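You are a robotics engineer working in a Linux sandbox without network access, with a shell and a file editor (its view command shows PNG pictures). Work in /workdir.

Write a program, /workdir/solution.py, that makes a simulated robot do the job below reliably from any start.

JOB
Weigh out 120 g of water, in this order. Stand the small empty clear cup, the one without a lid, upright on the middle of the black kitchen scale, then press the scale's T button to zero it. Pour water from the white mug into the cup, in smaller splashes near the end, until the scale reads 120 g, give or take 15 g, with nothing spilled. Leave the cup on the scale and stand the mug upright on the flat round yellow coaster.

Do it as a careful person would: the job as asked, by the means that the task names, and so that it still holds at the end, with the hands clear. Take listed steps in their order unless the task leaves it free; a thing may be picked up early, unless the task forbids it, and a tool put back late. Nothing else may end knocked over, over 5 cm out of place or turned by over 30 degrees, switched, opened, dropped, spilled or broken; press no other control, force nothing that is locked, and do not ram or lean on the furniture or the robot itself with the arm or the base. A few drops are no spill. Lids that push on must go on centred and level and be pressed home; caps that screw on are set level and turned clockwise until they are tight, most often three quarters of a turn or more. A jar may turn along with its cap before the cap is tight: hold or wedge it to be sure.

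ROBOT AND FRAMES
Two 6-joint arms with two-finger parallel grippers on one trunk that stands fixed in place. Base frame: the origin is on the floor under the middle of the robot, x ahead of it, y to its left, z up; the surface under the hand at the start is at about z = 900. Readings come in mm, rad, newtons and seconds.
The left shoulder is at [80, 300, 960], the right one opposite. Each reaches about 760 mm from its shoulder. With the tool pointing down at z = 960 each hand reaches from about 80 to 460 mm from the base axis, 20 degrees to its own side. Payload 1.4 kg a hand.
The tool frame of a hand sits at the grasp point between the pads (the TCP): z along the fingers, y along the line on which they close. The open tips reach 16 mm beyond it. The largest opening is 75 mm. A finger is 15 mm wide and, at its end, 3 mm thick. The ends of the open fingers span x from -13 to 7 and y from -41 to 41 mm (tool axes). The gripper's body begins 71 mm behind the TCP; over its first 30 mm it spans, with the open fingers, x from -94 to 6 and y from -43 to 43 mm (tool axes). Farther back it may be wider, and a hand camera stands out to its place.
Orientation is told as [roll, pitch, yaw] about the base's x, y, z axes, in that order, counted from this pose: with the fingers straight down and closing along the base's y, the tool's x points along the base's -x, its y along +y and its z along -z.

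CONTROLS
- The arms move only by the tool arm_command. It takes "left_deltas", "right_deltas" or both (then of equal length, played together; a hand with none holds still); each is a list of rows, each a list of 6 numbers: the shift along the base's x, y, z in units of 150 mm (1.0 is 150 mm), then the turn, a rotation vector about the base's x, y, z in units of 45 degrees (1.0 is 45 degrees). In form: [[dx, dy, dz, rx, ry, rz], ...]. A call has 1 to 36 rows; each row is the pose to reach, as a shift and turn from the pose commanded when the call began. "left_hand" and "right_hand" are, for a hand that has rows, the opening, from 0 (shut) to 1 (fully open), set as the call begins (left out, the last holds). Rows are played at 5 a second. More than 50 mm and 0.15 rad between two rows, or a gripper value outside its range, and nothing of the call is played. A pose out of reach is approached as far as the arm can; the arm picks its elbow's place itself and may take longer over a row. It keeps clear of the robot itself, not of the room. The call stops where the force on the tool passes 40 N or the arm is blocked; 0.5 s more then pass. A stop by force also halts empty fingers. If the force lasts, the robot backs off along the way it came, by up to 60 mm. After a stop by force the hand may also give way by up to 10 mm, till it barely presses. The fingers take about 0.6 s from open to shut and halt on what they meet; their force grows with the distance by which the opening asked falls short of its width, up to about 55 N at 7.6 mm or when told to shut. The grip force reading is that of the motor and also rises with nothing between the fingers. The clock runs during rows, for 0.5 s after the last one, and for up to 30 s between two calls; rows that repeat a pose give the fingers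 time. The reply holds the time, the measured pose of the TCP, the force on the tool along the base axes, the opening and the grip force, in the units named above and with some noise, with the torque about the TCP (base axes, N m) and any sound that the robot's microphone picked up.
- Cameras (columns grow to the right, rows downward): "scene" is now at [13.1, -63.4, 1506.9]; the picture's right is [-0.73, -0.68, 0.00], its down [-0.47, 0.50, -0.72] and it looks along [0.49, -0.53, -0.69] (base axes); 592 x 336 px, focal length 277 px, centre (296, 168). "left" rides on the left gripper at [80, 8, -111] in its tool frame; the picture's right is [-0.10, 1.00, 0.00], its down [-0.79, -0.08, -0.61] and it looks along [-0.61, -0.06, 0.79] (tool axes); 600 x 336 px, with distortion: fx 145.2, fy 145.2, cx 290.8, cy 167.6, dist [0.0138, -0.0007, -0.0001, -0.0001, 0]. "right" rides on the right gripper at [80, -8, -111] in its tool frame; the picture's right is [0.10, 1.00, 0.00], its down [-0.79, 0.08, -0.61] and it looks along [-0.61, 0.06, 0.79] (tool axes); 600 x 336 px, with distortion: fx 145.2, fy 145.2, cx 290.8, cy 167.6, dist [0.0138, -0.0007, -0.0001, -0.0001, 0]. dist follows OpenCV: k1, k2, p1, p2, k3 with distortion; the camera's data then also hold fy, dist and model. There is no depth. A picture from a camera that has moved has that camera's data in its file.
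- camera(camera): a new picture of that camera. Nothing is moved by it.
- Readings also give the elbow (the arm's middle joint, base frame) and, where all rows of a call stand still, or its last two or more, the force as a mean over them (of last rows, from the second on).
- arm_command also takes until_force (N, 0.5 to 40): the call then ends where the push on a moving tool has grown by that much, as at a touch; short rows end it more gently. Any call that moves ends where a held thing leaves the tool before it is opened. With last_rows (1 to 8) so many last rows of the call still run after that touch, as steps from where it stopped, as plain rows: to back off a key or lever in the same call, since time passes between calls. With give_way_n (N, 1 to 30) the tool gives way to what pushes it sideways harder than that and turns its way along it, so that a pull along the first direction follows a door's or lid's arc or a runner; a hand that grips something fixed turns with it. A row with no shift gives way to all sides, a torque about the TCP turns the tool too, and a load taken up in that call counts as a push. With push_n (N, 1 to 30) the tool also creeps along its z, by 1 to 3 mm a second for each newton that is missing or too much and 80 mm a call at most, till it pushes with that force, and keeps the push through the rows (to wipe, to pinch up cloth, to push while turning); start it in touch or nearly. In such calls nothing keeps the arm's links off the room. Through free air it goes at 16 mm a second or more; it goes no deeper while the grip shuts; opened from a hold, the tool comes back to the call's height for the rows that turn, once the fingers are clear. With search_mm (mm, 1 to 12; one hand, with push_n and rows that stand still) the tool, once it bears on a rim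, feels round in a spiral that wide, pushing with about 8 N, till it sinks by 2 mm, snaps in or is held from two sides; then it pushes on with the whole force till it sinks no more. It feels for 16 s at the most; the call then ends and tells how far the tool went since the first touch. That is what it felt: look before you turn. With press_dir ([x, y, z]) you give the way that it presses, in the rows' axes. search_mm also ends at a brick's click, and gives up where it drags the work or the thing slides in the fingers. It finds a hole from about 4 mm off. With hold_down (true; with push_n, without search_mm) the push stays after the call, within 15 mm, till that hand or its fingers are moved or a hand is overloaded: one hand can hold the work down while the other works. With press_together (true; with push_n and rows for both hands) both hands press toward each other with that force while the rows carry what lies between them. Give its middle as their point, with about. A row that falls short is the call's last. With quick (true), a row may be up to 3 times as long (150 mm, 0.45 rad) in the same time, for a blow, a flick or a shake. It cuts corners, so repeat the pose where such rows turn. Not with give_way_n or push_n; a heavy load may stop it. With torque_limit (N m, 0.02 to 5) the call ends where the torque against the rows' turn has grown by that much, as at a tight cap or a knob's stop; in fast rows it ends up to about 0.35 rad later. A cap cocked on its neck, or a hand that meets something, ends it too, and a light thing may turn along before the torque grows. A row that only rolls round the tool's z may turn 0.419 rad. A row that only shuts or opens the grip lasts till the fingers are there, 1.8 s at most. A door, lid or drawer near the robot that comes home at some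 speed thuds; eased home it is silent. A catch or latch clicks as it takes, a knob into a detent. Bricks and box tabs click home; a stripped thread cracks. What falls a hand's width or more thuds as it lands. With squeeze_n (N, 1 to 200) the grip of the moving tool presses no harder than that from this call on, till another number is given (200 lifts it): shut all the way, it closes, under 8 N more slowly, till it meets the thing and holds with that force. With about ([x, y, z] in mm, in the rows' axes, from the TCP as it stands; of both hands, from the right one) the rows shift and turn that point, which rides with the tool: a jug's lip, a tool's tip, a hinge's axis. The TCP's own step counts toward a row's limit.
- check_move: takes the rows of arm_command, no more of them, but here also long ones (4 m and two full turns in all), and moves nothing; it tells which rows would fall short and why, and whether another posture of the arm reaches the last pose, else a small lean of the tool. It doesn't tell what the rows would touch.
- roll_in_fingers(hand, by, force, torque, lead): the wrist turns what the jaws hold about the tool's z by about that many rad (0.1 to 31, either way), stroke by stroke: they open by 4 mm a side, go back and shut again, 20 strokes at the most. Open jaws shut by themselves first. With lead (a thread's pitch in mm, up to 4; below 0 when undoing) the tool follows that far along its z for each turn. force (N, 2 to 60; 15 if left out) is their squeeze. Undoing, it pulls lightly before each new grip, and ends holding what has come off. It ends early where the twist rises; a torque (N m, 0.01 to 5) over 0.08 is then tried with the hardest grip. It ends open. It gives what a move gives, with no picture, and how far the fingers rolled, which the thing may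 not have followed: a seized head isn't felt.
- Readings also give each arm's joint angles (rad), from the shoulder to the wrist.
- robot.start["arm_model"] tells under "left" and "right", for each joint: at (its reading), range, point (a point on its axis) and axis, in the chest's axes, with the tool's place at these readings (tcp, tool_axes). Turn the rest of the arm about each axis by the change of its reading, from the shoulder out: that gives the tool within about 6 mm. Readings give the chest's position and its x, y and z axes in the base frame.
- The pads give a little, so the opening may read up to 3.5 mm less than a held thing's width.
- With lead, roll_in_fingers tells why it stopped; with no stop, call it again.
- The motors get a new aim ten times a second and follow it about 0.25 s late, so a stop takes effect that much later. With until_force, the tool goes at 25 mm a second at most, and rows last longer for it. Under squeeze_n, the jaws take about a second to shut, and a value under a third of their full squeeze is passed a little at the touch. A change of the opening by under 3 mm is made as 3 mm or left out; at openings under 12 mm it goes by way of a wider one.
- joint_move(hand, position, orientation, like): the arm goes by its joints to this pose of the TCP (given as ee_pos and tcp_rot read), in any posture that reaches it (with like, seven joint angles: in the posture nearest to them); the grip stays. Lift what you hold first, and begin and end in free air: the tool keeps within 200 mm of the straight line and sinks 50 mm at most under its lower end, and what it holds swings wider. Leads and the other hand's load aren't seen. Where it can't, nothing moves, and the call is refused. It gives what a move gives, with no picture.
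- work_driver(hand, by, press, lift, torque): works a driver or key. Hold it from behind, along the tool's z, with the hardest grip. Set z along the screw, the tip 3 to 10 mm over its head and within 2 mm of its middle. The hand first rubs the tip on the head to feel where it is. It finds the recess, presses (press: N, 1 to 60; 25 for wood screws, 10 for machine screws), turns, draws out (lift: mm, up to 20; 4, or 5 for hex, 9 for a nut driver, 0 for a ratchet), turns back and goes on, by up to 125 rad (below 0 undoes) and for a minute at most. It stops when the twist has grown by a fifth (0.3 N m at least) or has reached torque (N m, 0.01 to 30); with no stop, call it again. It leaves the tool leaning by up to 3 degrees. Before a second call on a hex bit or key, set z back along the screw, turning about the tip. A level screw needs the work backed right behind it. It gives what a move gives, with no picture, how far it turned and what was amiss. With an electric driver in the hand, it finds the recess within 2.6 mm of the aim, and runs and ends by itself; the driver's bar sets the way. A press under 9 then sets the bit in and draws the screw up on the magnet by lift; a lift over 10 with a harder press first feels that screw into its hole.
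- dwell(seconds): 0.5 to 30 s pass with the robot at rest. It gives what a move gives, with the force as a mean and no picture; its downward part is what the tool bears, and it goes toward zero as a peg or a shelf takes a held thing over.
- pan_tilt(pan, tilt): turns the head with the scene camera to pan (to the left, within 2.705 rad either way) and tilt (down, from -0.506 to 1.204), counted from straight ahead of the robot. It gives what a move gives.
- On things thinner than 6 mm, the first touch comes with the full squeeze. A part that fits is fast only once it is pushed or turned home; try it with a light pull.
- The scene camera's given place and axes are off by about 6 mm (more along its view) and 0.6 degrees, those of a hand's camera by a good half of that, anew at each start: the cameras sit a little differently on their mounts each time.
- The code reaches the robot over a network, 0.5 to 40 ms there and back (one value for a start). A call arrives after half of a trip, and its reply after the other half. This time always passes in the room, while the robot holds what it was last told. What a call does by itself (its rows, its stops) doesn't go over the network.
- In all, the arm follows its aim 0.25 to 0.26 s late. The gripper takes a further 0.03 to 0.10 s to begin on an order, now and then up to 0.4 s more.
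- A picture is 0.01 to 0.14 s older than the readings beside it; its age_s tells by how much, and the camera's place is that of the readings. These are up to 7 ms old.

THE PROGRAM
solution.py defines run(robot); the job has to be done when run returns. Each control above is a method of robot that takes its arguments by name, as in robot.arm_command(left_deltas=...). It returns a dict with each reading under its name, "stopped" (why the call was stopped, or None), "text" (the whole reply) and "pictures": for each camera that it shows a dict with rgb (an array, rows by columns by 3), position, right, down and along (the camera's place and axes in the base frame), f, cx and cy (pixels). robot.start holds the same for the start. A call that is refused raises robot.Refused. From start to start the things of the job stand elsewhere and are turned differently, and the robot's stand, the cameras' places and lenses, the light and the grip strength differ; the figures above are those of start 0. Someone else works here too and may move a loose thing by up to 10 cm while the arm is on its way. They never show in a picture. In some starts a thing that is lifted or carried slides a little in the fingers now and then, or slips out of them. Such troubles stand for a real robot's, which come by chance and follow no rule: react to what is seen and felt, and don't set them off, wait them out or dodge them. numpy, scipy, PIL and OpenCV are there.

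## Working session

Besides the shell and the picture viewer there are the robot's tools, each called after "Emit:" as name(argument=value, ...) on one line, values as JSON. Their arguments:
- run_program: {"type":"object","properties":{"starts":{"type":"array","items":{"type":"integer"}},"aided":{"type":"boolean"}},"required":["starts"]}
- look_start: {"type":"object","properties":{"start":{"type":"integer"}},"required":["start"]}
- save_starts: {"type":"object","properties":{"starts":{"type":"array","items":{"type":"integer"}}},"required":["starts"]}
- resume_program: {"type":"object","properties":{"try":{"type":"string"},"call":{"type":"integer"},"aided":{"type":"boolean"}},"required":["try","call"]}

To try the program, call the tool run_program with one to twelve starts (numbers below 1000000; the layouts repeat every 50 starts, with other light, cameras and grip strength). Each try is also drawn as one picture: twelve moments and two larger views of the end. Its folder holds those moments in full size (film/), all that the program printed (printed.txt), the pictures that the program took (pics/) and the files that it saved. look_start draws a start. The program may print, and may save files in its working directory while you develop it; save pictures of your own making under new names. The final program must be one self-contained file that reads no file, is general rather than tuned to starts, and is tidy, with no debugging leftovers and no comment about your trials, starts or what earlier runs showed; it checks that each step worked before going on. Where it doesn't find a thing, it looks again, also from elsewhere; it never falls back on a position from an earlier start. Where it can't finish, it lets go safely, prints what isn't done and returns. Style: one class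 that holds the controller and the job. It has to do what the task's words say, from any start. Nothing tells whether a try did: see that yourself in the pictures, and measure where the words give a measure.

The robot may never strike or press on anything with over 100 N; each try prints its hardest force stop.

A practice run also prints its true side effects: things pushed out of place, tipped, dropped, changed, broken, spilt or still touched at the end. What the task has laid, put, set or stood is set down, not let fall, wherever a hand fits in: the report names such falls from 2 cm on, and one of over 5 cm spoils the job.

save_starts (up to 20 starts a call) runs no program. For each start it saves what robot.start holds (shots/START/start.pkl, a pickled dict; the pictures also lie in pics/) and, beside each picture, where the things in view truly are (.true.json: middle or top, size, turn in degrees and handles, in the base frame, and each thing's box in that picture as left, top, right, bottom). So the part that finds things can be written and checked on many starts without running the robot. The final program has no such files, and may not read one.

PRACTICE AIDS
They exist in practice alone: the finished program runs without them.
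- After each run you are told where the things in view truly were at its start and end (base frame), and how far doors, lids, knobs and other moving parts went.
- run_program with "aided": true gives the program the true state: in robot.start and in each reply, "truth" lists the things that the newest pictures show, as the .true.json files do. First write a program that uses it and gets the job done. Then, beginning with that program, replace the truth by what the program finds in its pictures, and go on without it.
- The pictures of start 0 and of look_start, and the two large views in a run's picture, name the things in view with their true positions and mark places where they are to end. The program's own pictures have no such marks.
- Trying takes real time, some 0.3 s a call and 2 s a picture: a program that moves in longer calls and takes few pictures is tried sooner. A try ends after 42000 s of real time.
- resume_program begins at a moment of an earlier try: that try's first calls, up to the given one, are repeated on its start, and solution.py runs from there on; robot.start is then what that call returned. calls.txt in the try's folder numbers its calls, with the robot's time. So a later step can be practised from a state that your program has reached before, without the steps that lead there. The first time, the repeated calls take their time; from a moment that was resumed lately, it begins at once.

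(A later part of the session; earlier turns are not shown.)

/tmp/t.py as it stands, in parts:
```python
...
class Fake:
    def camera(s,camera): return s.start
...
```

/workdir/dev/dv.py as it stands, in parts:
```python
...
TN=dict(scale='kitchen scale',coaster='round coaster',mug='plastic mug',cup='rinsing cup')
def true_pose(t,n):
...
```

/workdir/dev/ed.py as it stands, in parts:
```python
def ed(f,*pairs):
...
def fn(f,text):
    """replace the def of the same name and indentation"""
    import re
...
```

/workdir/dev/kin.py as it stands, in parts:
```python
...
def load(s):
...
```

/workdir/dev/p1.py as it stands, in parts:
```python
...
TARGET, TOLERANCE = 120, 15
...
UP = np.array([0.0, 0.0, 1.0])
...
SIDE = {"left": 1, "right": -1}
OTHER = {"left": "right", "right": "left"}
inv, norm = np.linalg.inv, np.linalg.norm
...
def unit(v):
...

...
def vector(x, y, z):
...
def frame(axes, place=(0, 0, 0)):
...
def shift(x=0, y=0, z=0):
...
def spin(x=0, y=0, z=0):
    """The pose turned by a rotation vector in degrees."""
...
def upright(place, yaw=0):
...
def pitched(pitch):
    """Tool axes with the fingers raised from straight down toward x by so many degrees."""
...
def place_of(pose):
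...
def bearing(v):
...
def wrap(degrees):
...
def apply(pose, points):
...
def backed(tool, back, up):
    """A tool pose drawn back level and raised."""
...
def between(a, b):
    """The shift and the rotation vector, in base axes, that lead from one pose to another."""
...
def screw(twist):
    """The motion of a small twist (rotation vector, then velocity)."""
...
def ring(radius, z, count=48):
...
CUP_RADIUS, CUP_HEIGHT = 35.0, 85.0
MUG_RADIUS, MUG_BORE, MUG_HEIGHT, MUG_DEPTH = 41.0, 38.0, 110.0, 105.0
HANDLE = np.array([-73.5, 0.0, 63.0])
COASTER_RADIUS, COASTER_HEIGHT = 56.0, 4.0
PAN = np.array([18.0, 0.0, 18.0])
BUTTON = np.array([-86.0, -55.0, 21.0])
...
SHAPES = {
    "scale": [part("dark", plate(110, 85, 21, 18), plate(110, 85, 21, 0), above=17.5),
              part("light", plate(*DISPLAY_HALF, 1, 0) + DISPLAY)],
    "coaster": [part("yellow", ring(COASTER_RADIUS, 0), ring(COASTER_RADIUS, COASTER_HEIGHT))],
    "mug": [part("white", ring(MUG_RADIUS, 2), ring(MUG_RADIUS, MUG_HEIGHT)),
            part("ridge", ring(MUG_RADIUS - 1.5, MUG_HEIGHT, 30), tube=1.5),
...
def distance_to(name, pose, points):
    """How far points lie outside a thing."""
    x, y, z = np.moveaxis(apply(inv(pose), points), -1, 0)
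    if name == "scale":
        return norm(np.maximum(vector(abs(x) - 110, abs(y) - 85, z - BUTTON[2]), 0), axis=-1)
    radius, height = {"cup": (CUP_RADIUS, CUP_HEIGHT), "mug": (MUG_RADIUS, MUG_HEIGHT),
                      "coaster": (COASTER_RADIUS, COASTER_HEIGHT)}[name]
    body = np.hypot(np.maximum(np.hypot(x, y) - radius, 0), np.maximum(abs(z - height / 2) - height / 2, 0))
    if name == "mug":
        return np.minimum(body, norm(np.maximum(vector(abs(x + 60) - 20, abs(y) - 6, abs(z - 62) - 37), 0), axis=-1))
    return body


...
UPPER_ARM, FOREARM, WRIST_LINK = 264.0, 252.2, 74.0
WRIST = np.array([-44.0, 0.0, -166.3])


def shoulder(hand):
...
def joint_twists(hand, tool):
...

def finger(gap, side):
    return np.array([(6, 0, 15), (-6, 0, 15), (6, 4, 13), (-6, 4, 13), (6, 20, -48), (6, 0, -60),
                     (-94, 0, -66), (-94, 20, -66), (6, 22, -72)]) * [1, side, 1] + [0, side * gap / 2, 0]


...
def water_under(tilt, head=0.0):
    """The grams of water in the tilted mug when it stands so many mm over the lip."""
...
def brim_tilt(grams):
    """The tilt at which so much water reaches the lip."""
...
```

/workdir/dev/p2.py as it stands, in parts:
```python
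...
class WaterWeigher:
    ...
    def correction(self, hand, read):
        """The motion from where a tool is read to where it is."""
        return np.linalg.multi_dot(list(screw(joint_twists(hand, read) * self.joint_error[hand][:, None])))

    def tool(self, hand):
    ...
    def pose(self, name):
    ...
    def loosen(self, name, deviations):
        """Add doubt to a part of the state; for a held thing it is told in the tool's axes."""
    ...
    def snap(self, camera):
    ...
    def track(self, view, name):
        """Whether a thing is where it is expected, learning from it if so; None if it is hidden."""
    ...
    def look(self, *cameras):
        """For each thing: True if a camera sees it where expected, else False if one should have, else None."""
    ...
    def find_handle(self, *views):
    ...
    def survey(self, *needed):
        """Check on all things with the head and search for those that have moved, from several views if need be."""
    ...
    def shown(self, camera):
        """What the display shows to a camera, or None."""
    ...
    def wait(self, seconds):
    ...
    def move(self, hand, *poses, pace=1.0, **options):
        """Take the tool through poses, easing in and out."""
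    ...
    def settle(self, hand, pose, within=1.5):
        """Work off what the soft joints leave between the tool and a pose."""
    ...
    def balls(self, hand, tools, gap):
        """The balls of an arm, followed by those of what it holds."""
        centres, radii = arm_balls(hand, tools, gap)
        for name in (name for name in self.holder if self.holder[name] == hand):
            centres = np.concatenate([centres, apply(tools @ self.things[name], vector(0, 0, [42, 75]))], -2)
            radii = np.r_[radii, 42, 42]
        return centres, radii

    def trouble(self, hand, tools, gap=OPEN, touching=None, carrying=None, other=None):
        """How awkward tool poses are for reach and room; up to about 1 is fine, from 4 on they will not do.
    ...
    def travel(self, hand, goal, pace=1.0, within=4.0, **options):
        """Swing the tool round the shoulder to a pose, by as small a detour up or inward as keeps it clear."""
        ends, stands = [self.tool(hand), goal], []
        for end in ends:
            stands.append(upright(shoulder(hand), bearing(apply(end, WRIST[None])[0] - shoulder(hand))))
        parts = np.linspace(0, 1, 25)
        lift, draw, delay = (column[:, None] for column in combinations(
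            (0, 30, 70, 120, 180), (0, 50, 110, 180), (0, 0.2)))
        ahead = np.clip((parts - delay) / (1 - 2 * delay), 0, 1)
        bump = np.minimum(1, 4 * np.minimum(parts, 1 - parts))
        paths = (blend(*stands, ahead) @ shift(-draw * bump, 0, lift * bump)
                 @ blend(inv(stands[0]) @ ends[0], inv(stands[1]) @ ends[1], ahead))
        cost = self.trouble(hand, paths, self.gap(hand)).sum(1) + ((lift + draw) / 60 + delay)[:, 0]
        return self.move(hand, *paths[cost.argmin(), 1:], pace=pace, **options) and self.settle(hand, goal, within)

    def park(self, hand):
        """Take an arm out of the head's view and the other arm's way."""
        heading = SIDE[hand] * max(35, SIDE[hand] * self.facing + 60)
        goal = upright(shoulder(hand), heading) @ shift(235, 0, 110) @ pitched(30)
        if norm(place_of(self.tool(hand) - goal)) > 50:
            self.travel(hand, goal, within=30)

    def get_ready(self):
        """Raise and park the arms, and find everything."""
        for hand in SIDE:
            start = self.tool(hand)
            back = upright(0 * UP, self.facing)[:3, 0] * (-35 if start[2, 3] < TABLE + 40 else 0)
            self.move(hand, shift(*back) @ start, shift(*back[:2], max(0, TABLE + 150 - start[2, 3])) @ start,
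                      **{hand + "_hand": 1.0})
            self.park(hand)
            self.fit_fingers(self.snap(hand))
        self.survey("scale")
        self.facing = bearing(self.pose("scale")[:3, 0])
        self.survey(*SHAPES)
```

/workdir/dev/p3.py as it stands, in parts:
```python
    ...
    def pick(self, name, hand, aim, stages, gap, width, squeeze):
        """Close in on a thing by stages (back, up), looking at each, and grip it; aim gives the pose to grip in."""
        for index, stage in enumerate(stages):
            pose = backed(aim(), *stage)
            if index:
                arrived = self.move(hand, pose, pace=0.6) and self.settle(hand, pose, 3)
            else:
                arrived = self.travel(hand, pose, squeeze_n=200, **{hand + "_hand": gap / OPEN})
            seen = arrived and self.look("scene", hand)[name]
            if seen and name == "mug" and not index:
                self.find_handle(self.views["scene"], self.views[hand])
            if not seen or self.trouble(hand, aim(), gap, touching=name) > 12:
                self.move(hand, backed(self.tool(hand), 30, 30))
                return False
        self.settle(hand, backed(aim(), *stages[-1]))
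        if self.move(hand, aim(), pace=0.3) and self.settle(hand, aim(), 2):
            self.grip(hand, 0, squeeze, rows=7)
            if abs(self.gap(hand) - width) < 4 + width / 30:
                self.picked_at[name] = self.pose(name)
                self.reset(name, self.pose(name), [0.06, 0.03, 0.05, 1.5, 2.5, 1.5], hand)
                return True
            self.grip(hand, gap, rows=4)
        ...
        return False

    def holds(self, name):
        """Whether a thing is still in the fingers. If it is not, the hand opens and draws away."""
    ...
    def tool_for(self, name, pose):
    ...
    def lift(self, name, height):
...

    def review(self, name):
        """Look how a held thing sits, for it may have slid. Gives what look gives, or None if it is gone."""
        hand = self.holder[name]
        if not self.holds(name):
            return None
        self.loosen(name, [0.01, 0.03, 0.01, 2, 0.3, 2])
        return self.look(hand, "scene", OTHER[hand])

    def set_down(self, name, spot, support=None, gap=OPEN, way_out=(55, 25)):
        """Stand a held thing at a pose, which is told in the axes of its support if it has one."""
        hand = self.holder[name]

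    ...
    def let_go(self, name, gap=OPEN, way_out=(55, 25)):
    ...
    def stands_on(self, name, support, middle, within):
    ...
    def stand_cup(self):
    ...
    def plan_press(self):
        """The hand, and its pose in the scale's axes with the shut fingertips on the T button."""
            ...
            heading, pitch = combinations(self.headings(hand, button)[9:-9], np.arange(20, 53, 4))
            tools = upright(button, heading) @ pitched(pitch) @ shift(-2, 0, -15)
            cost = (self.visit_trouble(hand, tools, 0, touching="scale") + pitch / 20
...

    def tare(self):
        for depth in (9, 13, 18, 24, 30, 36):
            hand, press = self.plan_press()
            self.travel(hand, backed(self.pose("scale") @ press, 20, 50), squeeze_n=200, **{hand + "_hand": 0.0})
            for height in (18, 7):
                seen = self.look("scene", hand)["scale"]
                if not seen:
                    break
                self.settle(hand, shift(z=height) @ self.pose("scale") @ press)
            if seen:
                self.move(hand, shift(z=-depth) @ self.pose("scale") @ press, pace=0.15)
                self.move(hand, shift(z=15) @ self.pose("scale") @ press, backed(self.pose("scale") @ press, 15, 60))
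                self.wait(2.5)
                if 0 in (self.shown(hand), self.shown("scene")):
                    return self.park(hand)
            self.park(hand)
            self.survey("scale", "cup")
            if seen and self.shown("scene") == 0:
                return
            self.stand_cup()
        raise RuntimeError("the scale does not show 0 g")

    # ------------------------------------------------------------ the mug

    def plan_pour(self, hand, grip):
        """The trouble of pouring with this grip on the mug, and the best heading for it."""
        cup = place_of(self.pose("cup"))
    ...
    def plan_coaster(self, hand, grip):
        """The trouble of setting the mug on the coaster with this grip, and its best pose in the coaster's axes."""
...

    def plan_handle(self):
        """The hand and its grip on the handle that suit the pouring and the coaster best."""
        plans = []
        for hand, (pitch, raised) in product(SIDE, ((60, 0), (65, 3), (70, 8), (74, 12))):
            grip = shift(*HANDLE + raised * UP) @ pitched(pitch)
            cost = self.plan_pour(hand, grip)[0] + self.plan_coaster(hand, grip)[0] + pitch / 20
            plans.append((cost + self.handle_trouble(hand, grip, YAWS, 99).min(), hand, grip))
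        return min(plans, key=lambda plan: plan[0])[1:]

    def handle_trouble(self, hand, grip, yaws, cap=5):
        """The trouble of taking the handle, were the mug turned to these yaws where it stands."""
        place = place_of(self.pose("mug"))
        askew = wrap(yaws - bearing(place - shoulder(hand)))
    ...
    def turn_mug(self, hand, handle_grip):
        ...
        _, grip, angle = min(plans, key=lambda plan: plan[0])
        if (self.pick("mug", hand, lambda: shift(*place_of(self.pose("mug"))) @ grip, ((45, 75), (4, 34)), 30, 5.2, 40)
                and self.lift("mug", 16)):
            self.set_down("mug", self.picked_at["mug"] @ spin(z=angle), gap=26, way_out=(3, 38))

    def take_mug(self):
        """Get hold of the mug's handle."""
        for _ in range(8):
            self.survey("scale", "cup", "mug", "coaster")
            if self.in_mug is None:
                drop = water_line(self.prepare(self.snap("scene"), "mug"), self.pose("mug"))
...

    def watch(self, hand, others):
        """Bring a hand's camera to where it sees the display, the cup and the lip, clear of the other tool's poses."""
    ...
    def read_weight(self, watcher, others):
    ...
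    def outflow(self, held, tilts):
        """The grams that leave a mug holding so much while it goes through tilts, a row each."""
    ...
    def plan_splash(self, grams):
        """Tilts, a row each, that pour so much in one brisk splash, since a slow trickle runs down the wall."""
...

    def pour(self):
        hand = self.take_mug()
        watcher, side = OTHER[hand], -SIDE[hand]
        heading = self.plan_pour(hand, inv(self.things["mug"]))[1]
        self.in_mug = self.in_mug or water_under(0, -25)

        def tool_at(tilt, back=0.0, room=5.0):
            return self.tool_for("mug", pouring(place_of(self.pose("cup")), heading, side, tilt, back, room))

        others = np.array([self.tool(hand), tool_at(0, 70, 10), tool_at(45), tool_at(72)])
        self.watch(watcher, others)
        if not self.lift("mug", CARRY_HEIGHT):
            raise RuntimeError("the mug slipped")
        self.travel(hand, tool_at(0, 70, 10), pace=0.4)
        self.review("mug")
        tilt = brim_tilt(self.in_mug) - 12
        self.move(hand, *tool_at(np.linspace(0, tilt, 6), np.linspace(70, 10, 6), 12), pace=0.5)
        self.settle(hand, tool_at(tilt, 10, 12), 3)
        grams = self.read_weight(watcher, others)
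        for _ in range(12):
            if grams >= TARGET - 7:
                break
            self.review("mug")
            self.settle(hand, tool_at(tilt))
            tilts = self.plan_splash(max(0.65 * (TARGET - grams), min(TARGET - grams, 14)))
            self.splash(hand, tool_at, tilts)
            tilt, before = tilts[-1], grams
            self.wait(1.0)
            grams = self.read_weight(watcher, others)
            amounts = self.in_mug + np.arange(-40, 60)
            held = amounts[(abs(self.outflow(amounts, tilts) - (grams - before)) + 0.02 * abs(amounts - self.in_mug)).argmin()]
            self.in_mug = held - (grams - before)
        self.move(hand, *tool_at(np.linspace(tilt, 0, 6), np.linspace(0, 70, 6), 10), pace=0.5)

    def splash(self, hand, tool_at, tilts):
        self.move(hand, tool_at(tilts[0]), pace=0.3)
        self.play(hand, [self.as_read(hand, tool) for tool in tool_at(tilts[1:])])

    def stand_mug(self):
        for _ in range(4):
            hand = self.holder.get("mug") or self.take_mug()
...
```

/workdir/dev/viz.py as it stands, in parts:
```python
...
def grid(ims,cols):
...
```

Emit:
resume_program(try="012_start42", call=65, aided=true)

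```text
start 42: the program ran to its end; ended at 99 s after 5 calls; force stops 0; side effects: scale is still touched; picture: runs/013_start42/film.png
truly, at the start (base frame, mm): rinsing cup middle [629.0, 184.0, 943.0], turned 126.0 degrees; kitchen scale pan top [748.0, -10.0, 918.0], turned -90.0 degrees; kitchen scale tare button middle [644.0, -65.0, 919.0], slid to -0.0 (shut 0.0, open 2.0); plastic mug middle [662.0, -161.0, 955.0], turned -170.0 degrees; round coaster middle [823.0, -255.0, 902.0], turned -60.0 degrees; kitchen scale middle [730.0, -10.0, 909.0], turned -90.0 degrees
truly, at the end (base frame, mm): rinsing cup middle [728.0, -7.0, 961.0], turned 117.0 degrees; kitchen scale pan top [748.0, -10.0, 918.0], turned -90.0 degrees; kitchen scale tare button middle [644.0, -65.0, 919.0], slid to -0.0 (shut 0.0, open 2.0); plastic mug middle [662.0, -161.0, 955.0], turned -170.0 degrees; round coaster middle [823.0, -255.0, 902.0], turned -60.0 degrees; kitchen scale middle [730.0, -10.0, 909.0], turned -90.0 degrees; cracked print middle [960.0, -137.0, 914.0], turned -110.0 degrees; plastic scraper middle [925.0, 112.0, 906.0], turned -90.0 degrees; sanding block middle [920.0, 180.0, 915.0], turned -2.0 degrees; cracked print middle [1031.0, -12.0, 917.0], turned -90.0 degrees; gear bearing middle [860.0, -400.0, 907.0], turned -90.0 degrees; toy sailboat middle [1037.0, -136.0, 923.0], turned -80.0 degrees; dryer heat dial middle [951.0, -330.0, 944.0], turned to -45.0 degrees (shut -45.0, open 45.0); sponge middle [900.0, 290.0, 916.0]; squirrel figurine middle [1048.0, 116.0, 928.0], turned -140.0 degrees; dryer power switch middle [959.0, -383.0, 928.0], slid to 0.0 (shut 0.0, open 9.0)
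truly, parts that move: kitchen scale tare button slides from 0 (shut) to 2 (open) mm: -0 at the start, -0 to 0.1 on the way, -0 at the end; dryer heat dial turns from -45 (shut) to 45 (open) degrees: -45 at the start, -45 to -45 on the way, -45 at the end; dryer power switch slides from 0 (shut) to 9 (open) mm: 0 at the start, 0 to 0 on the way, 0 at the end
right_ee_pos [641.3, -65.5, 948.7]
right_tcp_rot [-0.1, -0.984, 0.548]
right_ft_force [1.9, 1.3, 2.8]
right_moment [-0.01, 0.09, -0.01]
right_joint angles [0.379, 0.752, 0.0, 1.197, 0.204, 1.529, -0.094]
[[643.4, -64.7, 948.1], [-0.105, -1.0, 0.553], [1.4, 0.3, 2.3], [-0.06, 0.09, 0.05], [0.379, 0.754, 0.0, 1.21, 0.175, 1.529, -0.094]]
right_joint angles: [0.379, 0.754, 0.0, 1.21, 0.175, 1.529, -0.094]
right_elbow: [245.9, -226.0, 1151.9]
right joints allow a turn about the tool's z of: [2.094, -1.92]
chest position: [-0.0, -0.0, 960.0]
chest axes: [[1.0, 0.0, 0.0], [0.0, 1.0, 0.0], [0.0, 0.0, 1.0]]
head pan, tilt: [-0.005, 0.901]
[[645.5, -64.3, 946.2], [-0.11, -1.014, 0.557], [1.0, 0.4, 2.5], [-0.03, 0.1, -0.01], [0.379, 0.756, 0.0, 1.225, 0.143, 1.529, -0.094]]
ight_joint angles: [0.379, 0.756, 0.0, 1.225, 0.143, 1.529, -0.094]
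right_elbow: [247.0, -226.0, 1152.1]
right joints allow a turn about the tool's z of: [2.094, -1.92]
chest position: [-0.0, -0.0, 960.0]
chest axes: [[1.0, 0.0, 0.0], [0.0, 1.0, 0.0], [0.0, 0.0, 1.0]]
head pan, tilt: [-0.005, 0.901]
[[647.1, -63.4, 945.2], [-0.113, -1.024, 0.56], [-0.2, 0.4, 4.6], [-0.04, 0.05, 0.03], [0.379, 0.759, 0.0, 1.23, 0.124, 1.529, -0.094]]
oint angles: [0.379, 0.759, 0.0, 1.23, 0.124, 1.529, -0.094]
right_elbow: [247.1, -225.0, 1151.9]
right joints allow a turn about the tool's z of: [2.094, -1.92]
chest position: [-0.0, -0.0, 960.0]
chest axes: [[1.0, 0.0, 0.0001], [0.0, 1.0, 0.0], [-0.0001, 0.0, 1.0]]
head pan, tilt: [-0.005, 0.901]
```

```bash
cd /workdir; ls runs/013_start42/pics; ./py - <<'E'
import cv2,numpy as np,glob
from viz import grid
fs=sorted(glob.glob('runs/013_start42/pics/*right.png'))[-2:]
ims=[cv2.resize(np.uint8(255*(cv2.imread(f)[::-1,::-1][150:250,220:400]/255)**.6),None,fx=4,fy=4,interpolation=cv2.INTER_CUBIC) for f in fs]
cv2.imwrite('/tmp/m.png',grid(ims,2))
E
```

```text
081_right.json
081_right.png
086_right.json
086_right.png
```

View /tmp/m.png

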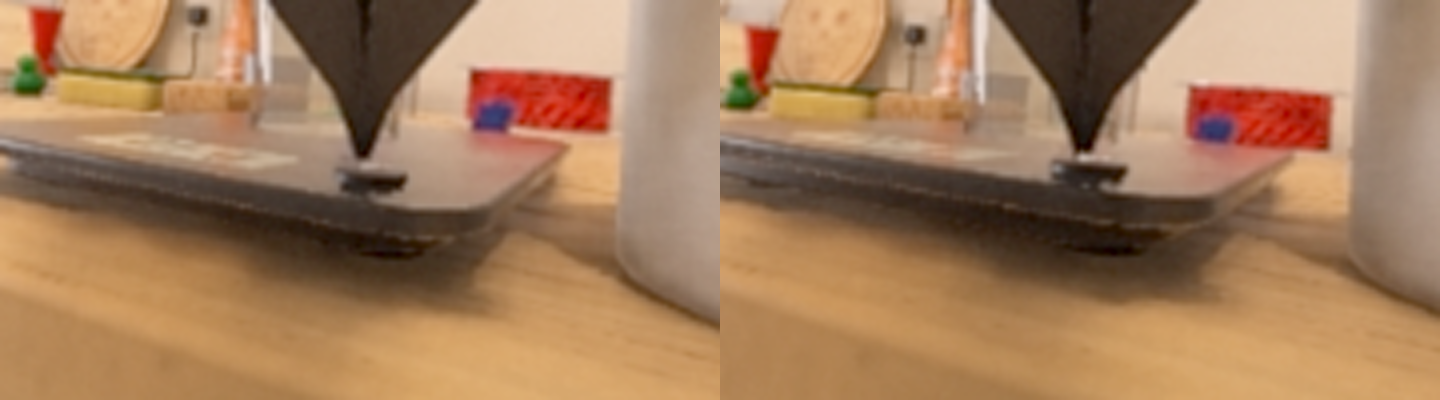

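```bash
cd /workdir; grep -v '^$' runs/012_start5/printed.txt | cut -c1-200 | sed -n 34,100p
```

```text
 83 111.4   shown left 0
 84 111.4   shown scene None
 84 111.4  travel left [ 181.  501. 1070.] az 58 pitch 29 strain 0.00
 85 117.2 tare [] -> None 
 86 117.2 survey ['scale', 'cup', 'mug', 'coaster'] -> None  sc+100/0 co+100/0 mu+89/0 cu+71/0 cup[2 0 0] mug[-3  3  0] yaw+21
 87 117.2  travel right [ 539. -211. 1076.] az -43 pitch 51 strain 0.64
 91 123.9   look S sc+100/0 co+100/0 mu+100/0 cu+67/0 |R f43[-1.9  1.5 -0.1] co+100/0 mu+87/2   E  cup[2 0 0] mug[-3  3  0] yaw+20
 95 127.0   look S sc+100/0 co+100/0 mu+95/0 cu+69/0 |R f42[-1.9  1.2  0.9] co+87/2 mu+87/2   E  cup[2 0 0] mug[-34   7   0] yaw+136
103 138.6 pick ['mug', 'right', 30, 5.2, 40] -> True gap 6.1 cup[2 0 0] mug[-30   1  -1] tilt 0.0/1 yaw+127
110 143.7   look R co+94/0 mu+68/1 |S sc+100/0 co+100/0 mu+100/0 cu+69/0 |L   E  cup[2 0 0] mug[-33   4  -2] tilt 0.5/1 yaw+130
110 143.7  travel right [ 624. -259. 1020.] az 33 pitch 51 strain 0.25
116 154.1   look R sc-5/4 co+73/2 mu+78/1 cu+56/1 |S sc+100/0 co+100/0 mu+84/2 cu+71/0 |L   E  cup[1 0 0] mug[-17 -33   0] tilt 1.6/1 yaw+130
118 157.0 let_go mug ([603.0, -199.0, 955.0], 1, [900.0, 1011.0]) [7.7, -1.4, -1.0]
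121 162.4 set_down ['mug'] -> True 
121 162.4 turn_mug ['right'] -> None 
121 162.4  travel right [ 174. -506. 1070.] az -61 pitch 29 strain 0.00
124 169.3 survey ['scale', 'cup', 'mug', 'coaster'] -> None  sc+100/0 co+100/0 mu+91/0 cu+73/0 cup[2 0 0] mug[-17 -34   0] yaw+129
124 169.3  travel right [ 489. -315. 1068.] az 37 pitch 59 strain 0.00
128 175.5   look S sc+100/0 co+100/0 mu+91/0 cu+67/0 |R f53[-1.7  2.1 -0.6] sc+83/0 co+55/0 mu+60/0 cu+41/0   E  cup[ 1  0 -1] mug[-17 -33   0] yaw+129
129 177.1 pick ['mug', 'right', 50, 10.5, 200] -> False gap 50.0 cup[ 1  0 -1] mug[-2 -2  0] yaw+2
129 177.1  travel right [ 174. -506. 1070.] az -61 pitch 29 strain 0.00
131 182.2 survey ['scale', 'cup', 'mug', 'coaster'] -> None  sc+100/0 co+100/0 mu+91/0 cu+67/0 cup[ 1  0 -1] mug[-2 -2  0] yaw+2
131 182.2  travel right [ 539. -219. 1076.] az -40 pitch 51 strain 0.38
134 187.2   look S sc+100/0 co+100/0 mu+92/0 cu+75/0 |R f48[-1.8  2.1 -0.8] co+100/0 mu+69/0   E  cup[ 1  0 -1] mug[-2 -2  0] yaw+1
138 190.2   look S sc+100/0 co+100/0 mu+96/0 cu+69/0 |R f40[-1.7  2.3 -1.2] co+94/1 mu+85/1   E  cup[ 1  0 -1] mug[-2 -2  0] yaw+2
147 202.9 pick ['mug', 'right', 30, 5.2, 40] -> True gap 7.1 cup[ 1  0 -1] mug[ 9 -6  0] tilt 0.0/0 yaw-10
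153 210.3   settle True right 5 [-0.1  0.2  5.3] [ 0.2 -0.6  0. ]
156 210.3   look R co+94/0 mu+62/3 |S sc+100/0 co+100/0 mu+88/0 cu+77/0 |L   E  cup[ 2  0 -1] mug[ 3 -3 -2] tilt 2.2/1 yaw-6
156 210.3  travel right [ 619. -263. 1018.] az 24 pitch 52 strain 0.00
!!STOP 157 stopped in row 21 (right hand): the held thing left the tool; the commanded pose is now the measured one
157 215.2 !!short right [  9.8  -3.6 -53.3] [-4.7  1.7 16.9]
157 215.2 let_go mug ([573.0, -232.0, 955.0], 0, [900.0, 1010.0]) [-3.5, -1.4, -2.2]
160 220.6 set_down ['mug'] -> False 
160 220.6 turn_mug ['right'] -> None 
160 220.6  travel right [ 174. -506. 1070.] az -61 pitch 29 strain 0.00
162 225.0 find ['mug'] -> True [ 592.5 -240.1  900. ]
162 225.0 survey ['scale', 'cup', 'mug', 'coaster'] -> None  sc+100/0 co+100/0 mu-14/4 mu+88/3 cu+77/0 cup[ 2  0 -1] mug[-5 -2  0] yaw+0
162 225.0  travel right [ 446. -219. 1068.] az -8 pitch 59 strain 0.00
166 231.5   look S sc+100/0 co+100/0 mu+100/0 cu+73/0 |R f56[-1.7  2.2 -1. ] sc+80/0 co+98/1 mu+89/0 cu-28/0   E  cup[ 2  0 -1] mug[-4 -2  0] yaw+0
169 233.9   look S sc+100/0 co+100/0 mu+82/0 cu+77/0 |R f60[-1.7  2.3 -1.3] sc-0/0 co+59/0 mu+74/1 cu+46/0   E  cup[ 2  0 -1] mug[-3 -2  0] yaw+0
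177 245.3 pick ['mug', 'right', 50, 10.5, 200] -> True gap 10.2 cup[ 2  0 -1] mug[-3 -2  0] tilt 0.0/0 yaw+0
178 245.3  travel left [ 482.  247. 1063.] az 21 pitch 48 strain 0.00
180 249.7   look L sc+100/1 co+58/0 cu+62/0   E  cup[ 2  0 -1] mug[-4 -3  0] tilt 0.0/0 yaw+0
187 255.8   look R sc-9/1 co+78/0 mu+90/0 cu-39/0 |S sc+100/0 co+100/0 mu+86/0 cu+75/0 |L sc+100/0 co+58/0 cu+58/0   E  cup[ 2 -1 -1] mug[-4 -3  1] tilt 0.9/1 yaw+0
187 255.8  travel right [ 609.  -50. 1014.] az 36 pitch 59 strain 0.00
192 263.5   look R sc+57/0 co+73/0 mu-21/0 cu+62/0 |S sc+100/0 co+93/0 mu-21/0 cu+73/0 |L sc+74/0 co-44/0 mu-19/4 cu+54/0   E  cup[ 1 -1 -1] mug[ 3  2 20] tilt 0.5/22 yaw+0
195 269.9   shown left 0
197 271.2   shown left 0
197 271.2 read_weight ['left'] -> 0 
200 271.2   look R sc+84/0 co+100/0 mu-35/0 cu-26/1 |S sc+100/0 mu?27/0 cu-37/0 |L sc+80/0 co+58/0 mu-13/1 cu+49/1   E  cup[ 6 -4 -1] mug[-2 11 17] tilt 42.0/48
202 274.2 plan_splash [78.0] -> [48.8 51.8 58.8 59.3 59.7 60.2 60.7 61.2 61.7 62.2 62.7 63.2 63.6 64.1 64.6 65.1 65.6 66.1 66.6 59.6 56.5] in_mug 250
204 275.8   shown left 0
206 277.1   shown left 0
206 277.1 read_weight ['left'] -> 0 
207 284.0  travel right [ 552. -113.  984.] az 21 pitch 59 strain 0.00
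213 294.5   settle False right 5 [ -6.6  -2.6 -13.3] [-1.   2.8 -0.1]
216 294.5   look R sc+72/0 co+51/0 mu-15/0 cu-23/0 |S sc+100/0 co+83/0 mu-28/2 cu+41/0 |L sc+92/0 co-35/0 mu-32/5 cu+50/0   E  cup[ 6 -3 -1] mug[ 3 -3 20] tilt 3.4/21 yaw-3
216 294.5  travel right [ 522. -231.  998.] az -7 pitch 59 strain 0.00
219 299.9 survey ['coaster'] -> None  sc+100/0 co+98/0 mu-13/0 cu+49/0 cup[ 5 -3 -1] mug[  2 -11  18] tilt 0.9/22 yaw-6
219 299.9  travel right [ 553. -113.  984.] az 22 pitch 59 strain 0.00
225 309.9   settle True right 5 [-4.5 -0.5 -4. ] [-0.7  1.2  0.2]
228 309.9   look R sc+61/0 co-0/0 mu-2/3 cu-17/1 |S sc+63/0 co?0/0 mu+77/6 cu+43/0 |L sc-44/0 co?8/0 mu+60/10 cu-24/0   E  cup[ 6 -3 -1] mug[-3  5  2] tilt 12.8/16 yaw+3
228 309.9  travel right [ 521. -231.  997.] az -5 pitch 73 strain 0.00
229 314.0 !!short right [ 20.  -35.4  23.5] [-5.1 -3.6 -8.8]
230 314.0 find ['coaster'] -> True [629.8 -15.2 900. ]
230 314.0 find ['cup'] -> False False
230 314.0 survey ['coaster'] -> None  sc+63/0 co-3/0 co+65/0 mu+97/1 cu-39/0 cup[ 6 -3 -1] mug[-3  1  1] tilt 6.4/8 yaw+2
```

View /workdir/runs/012_start5/film.png

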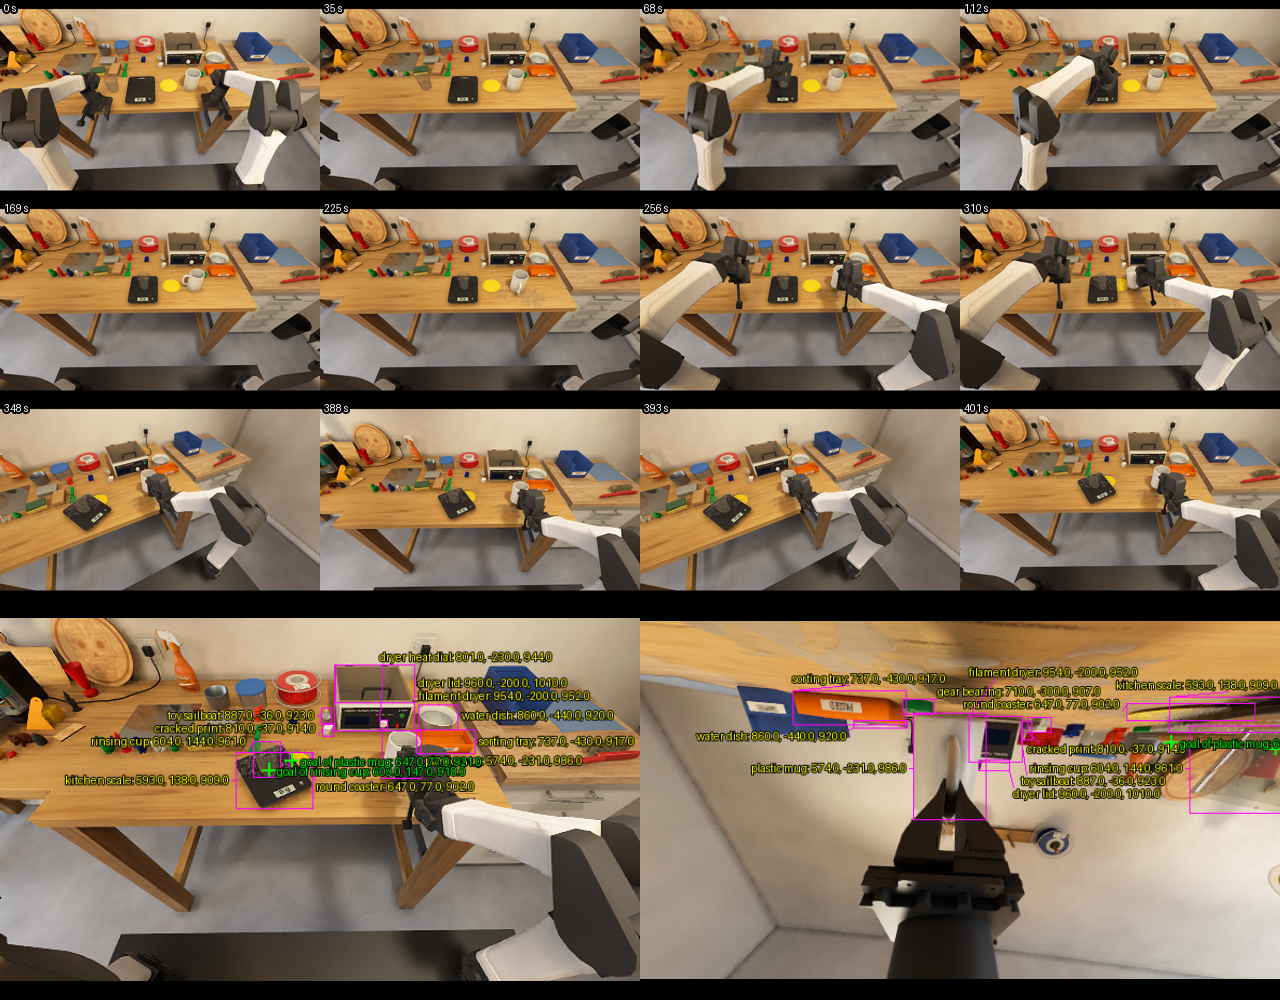

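```bash
cd /workdir && ./py - <<'E'
from ed import *
ed('p1','''def finger(gap, side):''','''def bent(hand, tool, angles):
    """The motion of a tool when the arm's joints turn by small angles."""
    return np.linalg.multi_dot(list(screw(joint_twists(hand, tool) * angles[:, None])))


def pressing(hand, tool, force):
    """The pose to command so that a tool that is held up pushes with a force, for the joints act as springs."""
    torques = joint_twists(hand, tool) @ np.r_[np.cross(place_of(tool), force), force]
    return bent(hand, tool, torques / STIFFNESS) @ tool


def finger(gap, side):''',
'''WRIST = np.array([-44.0, 0.0, -166.3])
''','''WRIST = np.array([-44.0, 0.0, -166.3])
STIFFNESS = np.array([80e3, 80e3, 80e3, 11e3, 11e3, 11e3])  # N mm a radian
''',
'''    radius, height = {"cup": (CUP_RADIUS, CUP_HEIGHT), "mug": (MUG_RADIUS, MUG_HEIGHT),
                      "coaster": (COASTER_RADIUS, COASTER_HEIGHT)}[name]
''','''    radius, height = SIZE[name]
''',
'''PAN = np.array([18.0''','''SIZE = {"cup": (CUP_RADIUS, CUP_HEIGHT), "mug": (MUG_RADIUS, MUG_HEIGHT), "coaster": (COASTER_RADIUS, COASTER_HEIGHT)}
PAN = np.array([18.0''')
ed('p2','''        return np.linalg.multi_dot(list(screw(joint_twists(hand, read) * self.joint_error[hand][:, None])))
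''','''        return bent(hand, read, self.joint_error[hand])
''',
'''SIDE[hand] * max(35, SIDE[hand] * self.facing + 60)''','''SIDE[hand] * np.clip(60 + 1.6 * SIDE[hand] * self.facing, 35, 135)''',
'''            centres = np.concatenate([centres, apply(tools @ self.things[name], vector(0, 0, [42, 75]))], -2)
            radii = np.r_[radii, 42, 42]
''','''            radius, height = SIZE[name]
            held = np.vstack([ring(radius - 6, 6, 8), (height - 25) * UP])
            centres = np.concatenate([centres, apply(tools @ self.things[name], held)], -2)
            radii = np.r_[radii, [4] * 8, radius]
''',
'''            (0, 30, 70, 120, 180), (0, 50, 110, 180), (0, 0.2)))''','''            (0, 15, 35, 70, 120, 180), (0, 50, 110, 180), (0, 0.2)))''',
'''        cost = self.trouble(hand, paths, self.gap(hand)).sum(1) + ((lift + draw) / 60 + delay)[:, 0]
''','''        detour = (lift + draw / 2) / (2 if hand in self.holder.values() else 45) + delay
        cost = self.trouble(hand, paths, self.gap(hand)).sum(1) + detour[:, 0]
''')
fn('p3','''
    def review(self, name):
        """Look how a held thing sits, for it may have slid. Gives what look gives, or None if it is gone."""
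        hand = self.holder[name]
        if not self.holds(name):
            return None
        self.loosen(name, [0.01, 0.06, 0.01, 3, 0.3, 3])
        if not self.track(self.snap(hand), name):
            self.loosen(name, [0.03, 0.25, 0.03, 8, 1, 8])
        return self.look(hand, "scene", OTHER[hand])
''')
fn('p3','''
    def tare(self):
        for force, onward in ((7, 0), (12, 0), (12, -5), (12, 5), (20, 0), (30, 0)):
            hand, press = self.plan_press()
            press = backed(press, -onward, 0)
            self.travel(hand, backed(self.pose("scale") @ press, 20, 50), squeeze_n=200, **{hand + "_hand": 0.0})
            for height in (18, 5):
                seen = self.look("scene", hand)["scale"]
                if not seen:
                    break
                self.settle(hand, shift(z=height) @ self.pose("scale") @ press, 2)
            if seen:
                touch = self.pose("scale") @ press
                down = backed(touch, 0, -3)
                self.move(hand, down, pressing(hand, down, force * unit(0.2 * down[:3, 2] - UP)), pace=0.2)
                self.move(hand, down, backed(touch, 0, 15), backed(touch, 15, 60))
                self.wait(2.5)
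                if 0 in (self.shown(hand), self.shown("scene")):
                    return self.park(hand)
            self.park(hand)
            self.survey("scale", "cup")
            if seen and self.shown("scene") == 0:
                return
            self.stand_cup()
        raise RuntimeError("the scale does not show 0 g")
''')
ed('p3','pitched(pitch) @ shift(-2, 0, -15)','pitched(pitch) @ shift(-4, 0, -16)',
'''            if seen and name == "mug" and not index:
                self.find_handle(self.views["scene"], self.views[hand])
''','',
'''            self.survey("scale", "cup", "mug", "coaster")
''','''            self.survey(*SHAPES)
            self.find_handle(self.snap("scene"))
''')
E
./py - <<'E'
import json,glob,numpy as np
from dv import *
for i in range(50):
    T={}
    for f in glob.glob(f'shots/{i}/pics/*.true.json'):
        for t in json.load(open(f))['things']: T[t['name']]=t
    P={n:true_pose(T,n) for n in TN if TN[n] in T}
    m=P.get('mug')
    print(i,*[n[:2]+str(P[n][:2,3].round().astype(int)) for n in P], 'rel',m is not None and int(wrap(bearing(m[:3,0])-bearing(m[:3,3]-shoulder('right')))),end=' | ' if i%2==0 else '\n')
E
```

```text
0 sc[ 474 -346] co[ 420 -556] mu[ 237 -598] cu[ 610 -288] rel -4 | 1 sc[530  90] co[ 638 -146] mu[ 431 -145] cu[589 331] rel -161
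2 sc[580  90] co[ 713 -181] mu[ 465 -116] cu[646 271] rel 154 | 3 co[ 662 -107] mu[513 -80] cu[545 312] rel -62
4 sc[530  90] co[644 -86] mu[ 493 -207] cu[536 277] rel -19 | 5 sc[580  90] co[614 -81] mu[ 602 -214] cu[596 258] rel 172
6 sc[530  90] co[ 647 -152] mu[ 459 -165] cu[466 280] rel 11 | 7 co[ 616 -120] mu[ 461 -172] cu[501 336] rel 65
8 sc[530  90] co[ 652 -178] mu[ 470 -222] cu[466 279] rel -117 | 9 sc[530  90] co[533 -93] mu[ 526 -231] cu[561 281] rel 123
10 sc[530 -10] co[ 672 -267] mu[ 521 -284] cu[563 183] rel 83 | 11 sc[530  90] co[582 -73] mu[ 528 -210] cu[442 285] rel 151
12 co[ 617 -150] mu[ 438 -104] cu[478 409] rel -117 | 13 sc[530  90] co[ 652 -180] mu[ 515 -195] cu[524 333] rel -15
14 co[645 -87] mu[496 -69] cu[483 402] rel -2 | 15 sc[530  40] co[ 643 -166] mu[ 477 -184] cu[521 360] rel -55
16 sc[530 -10] co[ 649 -262] mu[ 473 -218] cu[476 295] rel -15 | 17 sc[580 -60] co[ 699 -320] mu[ 509 -210] cu[508 234] rel 91
18 sc[530  90] co[ 636 -109] mu[ 461 -190] cu[531 268] rel 173 | 19 co[ 716 -102] mu[520 -80] cu[534 458] rel -144
20 sc[530  90] co[ 668 -149] mu[ 494 -204] cu[593 339] rel 135 | 21 sc[580  90] co[ 720 -110] mu[484 -68] cu[628 389] rel 54
22 sc[530 -10] co[ 663 -226] mu[ 530 -289] cu[475 190] rel 0 | 23 sc[530 -10] co[ 639 -257] mu[ 443 -221] cu[583 193] rel -142
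24 sc[530  90] co[ 664 -170] mu[ 524 -181] cu[536 229] rel -116 | 25 sc[480 -60] co[ 623 -286] mu[ 448 -268] cu[478 257] rel -35
26 sc[580 -60] co[ 701 -310] mu[ 523 -237] cu[498 196] rel 33 | 27 sc[530  90] co[ 658 -163] mu[ 495 -213] cu[493 283] rel 86
28 sc[580  90] co[ 699 -105] mu[ 510 -147] cu[619 257] rel -74 | 29 sc[630  90] co[ 750 -111] mu[ 572 -200] cu[523 321] rel 126
30 sc[530  90] co[575 -79] mu[ 535 -241] cu[591 304] rel -106 | 31 sc[530  90] co[ 678 -178] mu[ 532 -206] cu[466 316] rel -123
32 sc[630  90] co[695 -92] mu[ 565 -229] cu[555 271] rel -1 | 33 sc[530 -10] co[ 645 -243] mu[ 461 -272] cu[429 250] rel 75
34 sc[580 -60] co[ 686 -295] mu[ 482 -320] cu[498 213] rel 164 | 35 sc[530  40] co[ 678 -179] mu[ 495 -290] cu[590 197] rel 138
36 sc[530 140] co[590 -77] mu[ 453 -176] cu[572 293] rel -100 | 37 sc[530 140] co[642 -35] mu[459 -31] cu[504 286] rel 3
38 co[661 -77] mu[ 529 -113] cu[562 412] rel -107 | 39 sc[580  40] co[ 551 -129] mu[ 515 -273] cu[492 278] rel 179
40 sc[630  90] co[ 777 -185] mu[592 -69] cu[595 242] rel 43 | 41 sc[580  90] co[ 721 -148] mu[ 517 -165] cu[576 384] rel -66
42 sc[730 -10] co[ 823 -255] mu[ 681 -158] cu[629 184] rel -2 | 43 sc[630 -10] co[ 749 -202] mu[ 580 -210] cu[529 272] rel 60
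44 co[ 663 -130] mu[ 489 -172] cu[505 342] rel -41 | 45 sc[530 -10] co[ 673 -247] mu[ 451 -308] cu[517 246] rel -159
46 sc[580  90] co[692 -82] mu[ 548 -211] cu[570 330] rel -28 | 47 sc[530  90] co[ 656 -168] mu[ 464 -240] cu[579 292] rel 171
48 sc[530  40] co[ 652 -143] mu[ 444 -228] cu[505 210] rel -135 | 49 co[630 -62] mu[ 456 -183] cu[467 301] rel 128
```

```bash
cd /workdir && grep -c "def pressing" dev/p1.py && ./py - <<'E'
from ed import *
fn('p3','''
    def set_down(self, name, spot, support=None, gap=OPEN):
        """Stand a held thing at a pose, which is told in the axes of its support if it has one.

        One that has tipped too far in the fingers for the hand to right it lands on its far edge and is eased flat.
        """
        hand, radius, leans = self.holder[name], SIZE[name][0], np.arange(0, 40, 4)

        def tool_at(height, lean):
            stand = self.pose(support) @ spot if support else spot
            return self.tool_for(name, stand @ shift(radius, 0, height) @ spin(y=lean) @ shift(-radius))

        def best_lean():
            return leans[(self.trouble(hand, tool_at(0, leans), gap, carrying=name) + leans / 3).argmin()]

        for _ in range(5):
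            self.travel(hand, tool_at(16, best_lean()), pace=0.45)
            seen = self.review(name)
            if seen is None:
                return False
            lean = best_lean()
            if seen.get(support) is False:
                self.travel(hand, self.tool_for(name, shift(z=CARRY_HEIGHT) @ self.picked_at[name]), pace=0.45)
                self.survey(support)
            elif norm(place_of(self.tool(hand) - tool_at(16, lean))) < 18:
                self.settle(hand, tool_at(8, lean), 2)
                self.move(hand, tool_at(-1, lean), pace=0.15)
                self.settle(hand, tool_at(-1, lean), 3.5)
                if lean:
                    self.grip(hand, 0, squeeze=3)
                    self.move(hand, frame(tool_at(0, lean)[:3, :3], place_of(tool_at(-6, 0))), pace=0.1)
                self.let_go(name, gap)
                return True
        raise RuntimeError(f"cannot set the {name} down")
''')
fn('p3','''
    def plan_handle(self):
        """The nearer hand, and its grip on the handle that suits the pouring and the coaster best."""
        middle = place_of(self.pose("mug") + self.pose("coaster")) / 2
        hand = min(SIDE, key=lambda hand: norm(middle - shoulder(hand)))
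        plans = []
        for pitch, raised in ((60, 0), (65, 3), (70, 8), (74, 12)):
            grip = shift(*HANDLE + raised * UP) @ pitched(pitch)
            cost = self.plan_pour(hand, grip)[0] + self.plan_coaster(hand, grip)[0] + pitch / 20
            plans.append((cost + self.handle_trouble(hand, grip, YAWS, 99).min(), grip))
        return hand, min(plans, key=lambda plan: plan[0])[1]
''')
ed('p3','''        if (self.pick("mug", hand, lambda: shift(*place_of(self.pose("mug"))) @ grip, ((45, 75), (4, 34)), 30, 5.2, 40)
                and self.lift("mug", 16)):
            self.set_down("mug", self.picked_at["mug"] @ spin(z=angle), gap=26, way_out=(3, 38))
''','''        if (self.pick("mug", hand, lambda: shift(*place_of(self.pose("mug"))) @ grip, ((45, 75), (4, 34)), 30, 5.2, 40)
                and self.review("mug")):
            axis = place_of(self.pose("mug"))
            self.move(hand, *upright(axis + 6 * UP, np.linspace(0, angle, 12)) @ shift(*-axis) @ self.tool(hand), pace=0.45)
            self.let_go("mug", 26, (3, 38))
''')
fn('p3','''
    def pour(self):
        """Pour until the scale shows the weight, taking the mug anew whenever something has come out of place."""
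        for _ in range(4):
            self.stand_cup()
            hand = self.take_mug()
            if self.pour_with(hand):
                return
            if "mug" in self.holder:
                self.set_down("mug", self.picked_at["mug"], gap=50)
            for hand in SIDE:
                self.park(hand)
            self.survey(*SHAPES)
        raise RuntimeError("cannot pour enough water")

    def pour_with(self, hand):
        """Bring the gripped mug to the cup, pour in ever smaller splashes and right it. True if that was enough."""
        watcher, tilt = OTHER[hand], 0
        heading = self.plan_pour(hand, inv(self.things["mug"]))[1]
        self.in_mug = self.in_mug or water_under(0, -25)

        def tool_at(tilt, away=0.0):
            return self.tool_for("mug", pouring(place_of(self.pose("cup")), heading, -SIDE[hand], tilt, away))

        def in_order():
            seen = self.review("mug")
            return (seen and seen["mug"] and seen["cup"] and self.stands_on("cup", "scale", PAN, 30)
                    and self.trouble(hand, tool_at(np.array([45, 72])), 12, carrying="mug").max() < 8)

        others = np.array([self.tool(hand), tool_at(0, 1), tool_at(45), tool_at(72)])
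        self.watch(watcher, others)
        grams = self.read_weight(watcher, others)
        if not (self.lift("mug", CARRY_HEIGHT) and self.travel(hand, tool_at(0, 1), pace=0.4) and in_order()):
            return False
        tilt = brim_tilt(self.in_mug) - 12
        self.move(hand, *tool_at(np.linspace(0, tilt, 6), np.linspace(1, 0.2, 6)), pace=0.5)
        self.settle(hand, tool_at(tilt, 0.2), 3)
        for _ in range(12):
            if grams >= TARGET - 7 or not (in_order() and self.settle(hand, tool_at(tilt))):
                break
            tilts = self.plan_splash(max(0.65 * (TARGET - grams), min(TARGET - grams, 14)))
            self.splash(hand, tool_at, tilts)
            tilt, before = tilts[-1], grams
            self.wait(1.0)
            grams = self.read_weight(watcher, others)
            amounts = self.in_mug + np.arange(-40, 60)
            miss = abs(self.outflow(amounts, tilts) - (grams - before)) + 0.02 * abs(amounts - self.in_mug)
            self.in_mug = amounts[miss.argmin()] - (grams - before)
        if "mug" in self.holder:
            self.move(hand, *tool_at(np.linspace(tilt, 0, 6), np.linspace(0, 1, 6)), pace=0.5)
        return self.read_weight(watcher, others) > TARGET - TOLERANCE + 3
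''')
fn('p1','''
def pouring(cup, heading, side, tilt, away=0.0):
    """The mug tilted sideways with its lip over the cup's middle, or up to all the way beside it as away nears 1."""
    slope = np.radians(np.maximum(tilt, 45))
    height = CUP_HEIGHT + CUP_RADIUS / np.tan(slope) + (5 + 20 * away * (1 - away)) / np.sin(slope)
    return (upright(cup, heading) @ shift(0, -side * 70 * away, height) @ spin(x=-side * np.asarray(tilt))
            @ shift(0, -side * MUG_RADIUS, -MUG_HEIGHT))
''')
E
cat > dev/wet.py <<'E'
_sp=Dev.splash
def _splash(s,hand,tool_at,tilts):
    _sp(s,hand,tool_at,tilts); a,b=between(s.tool(hand),tool_at(tilts[-1])); s.log('splashed',a,np.degrees(b)); s.robot.camera(camera=OTHER[hand])
Dev.splash=_splash
E
./build dry
```

```text
1
1357 solution.py
```

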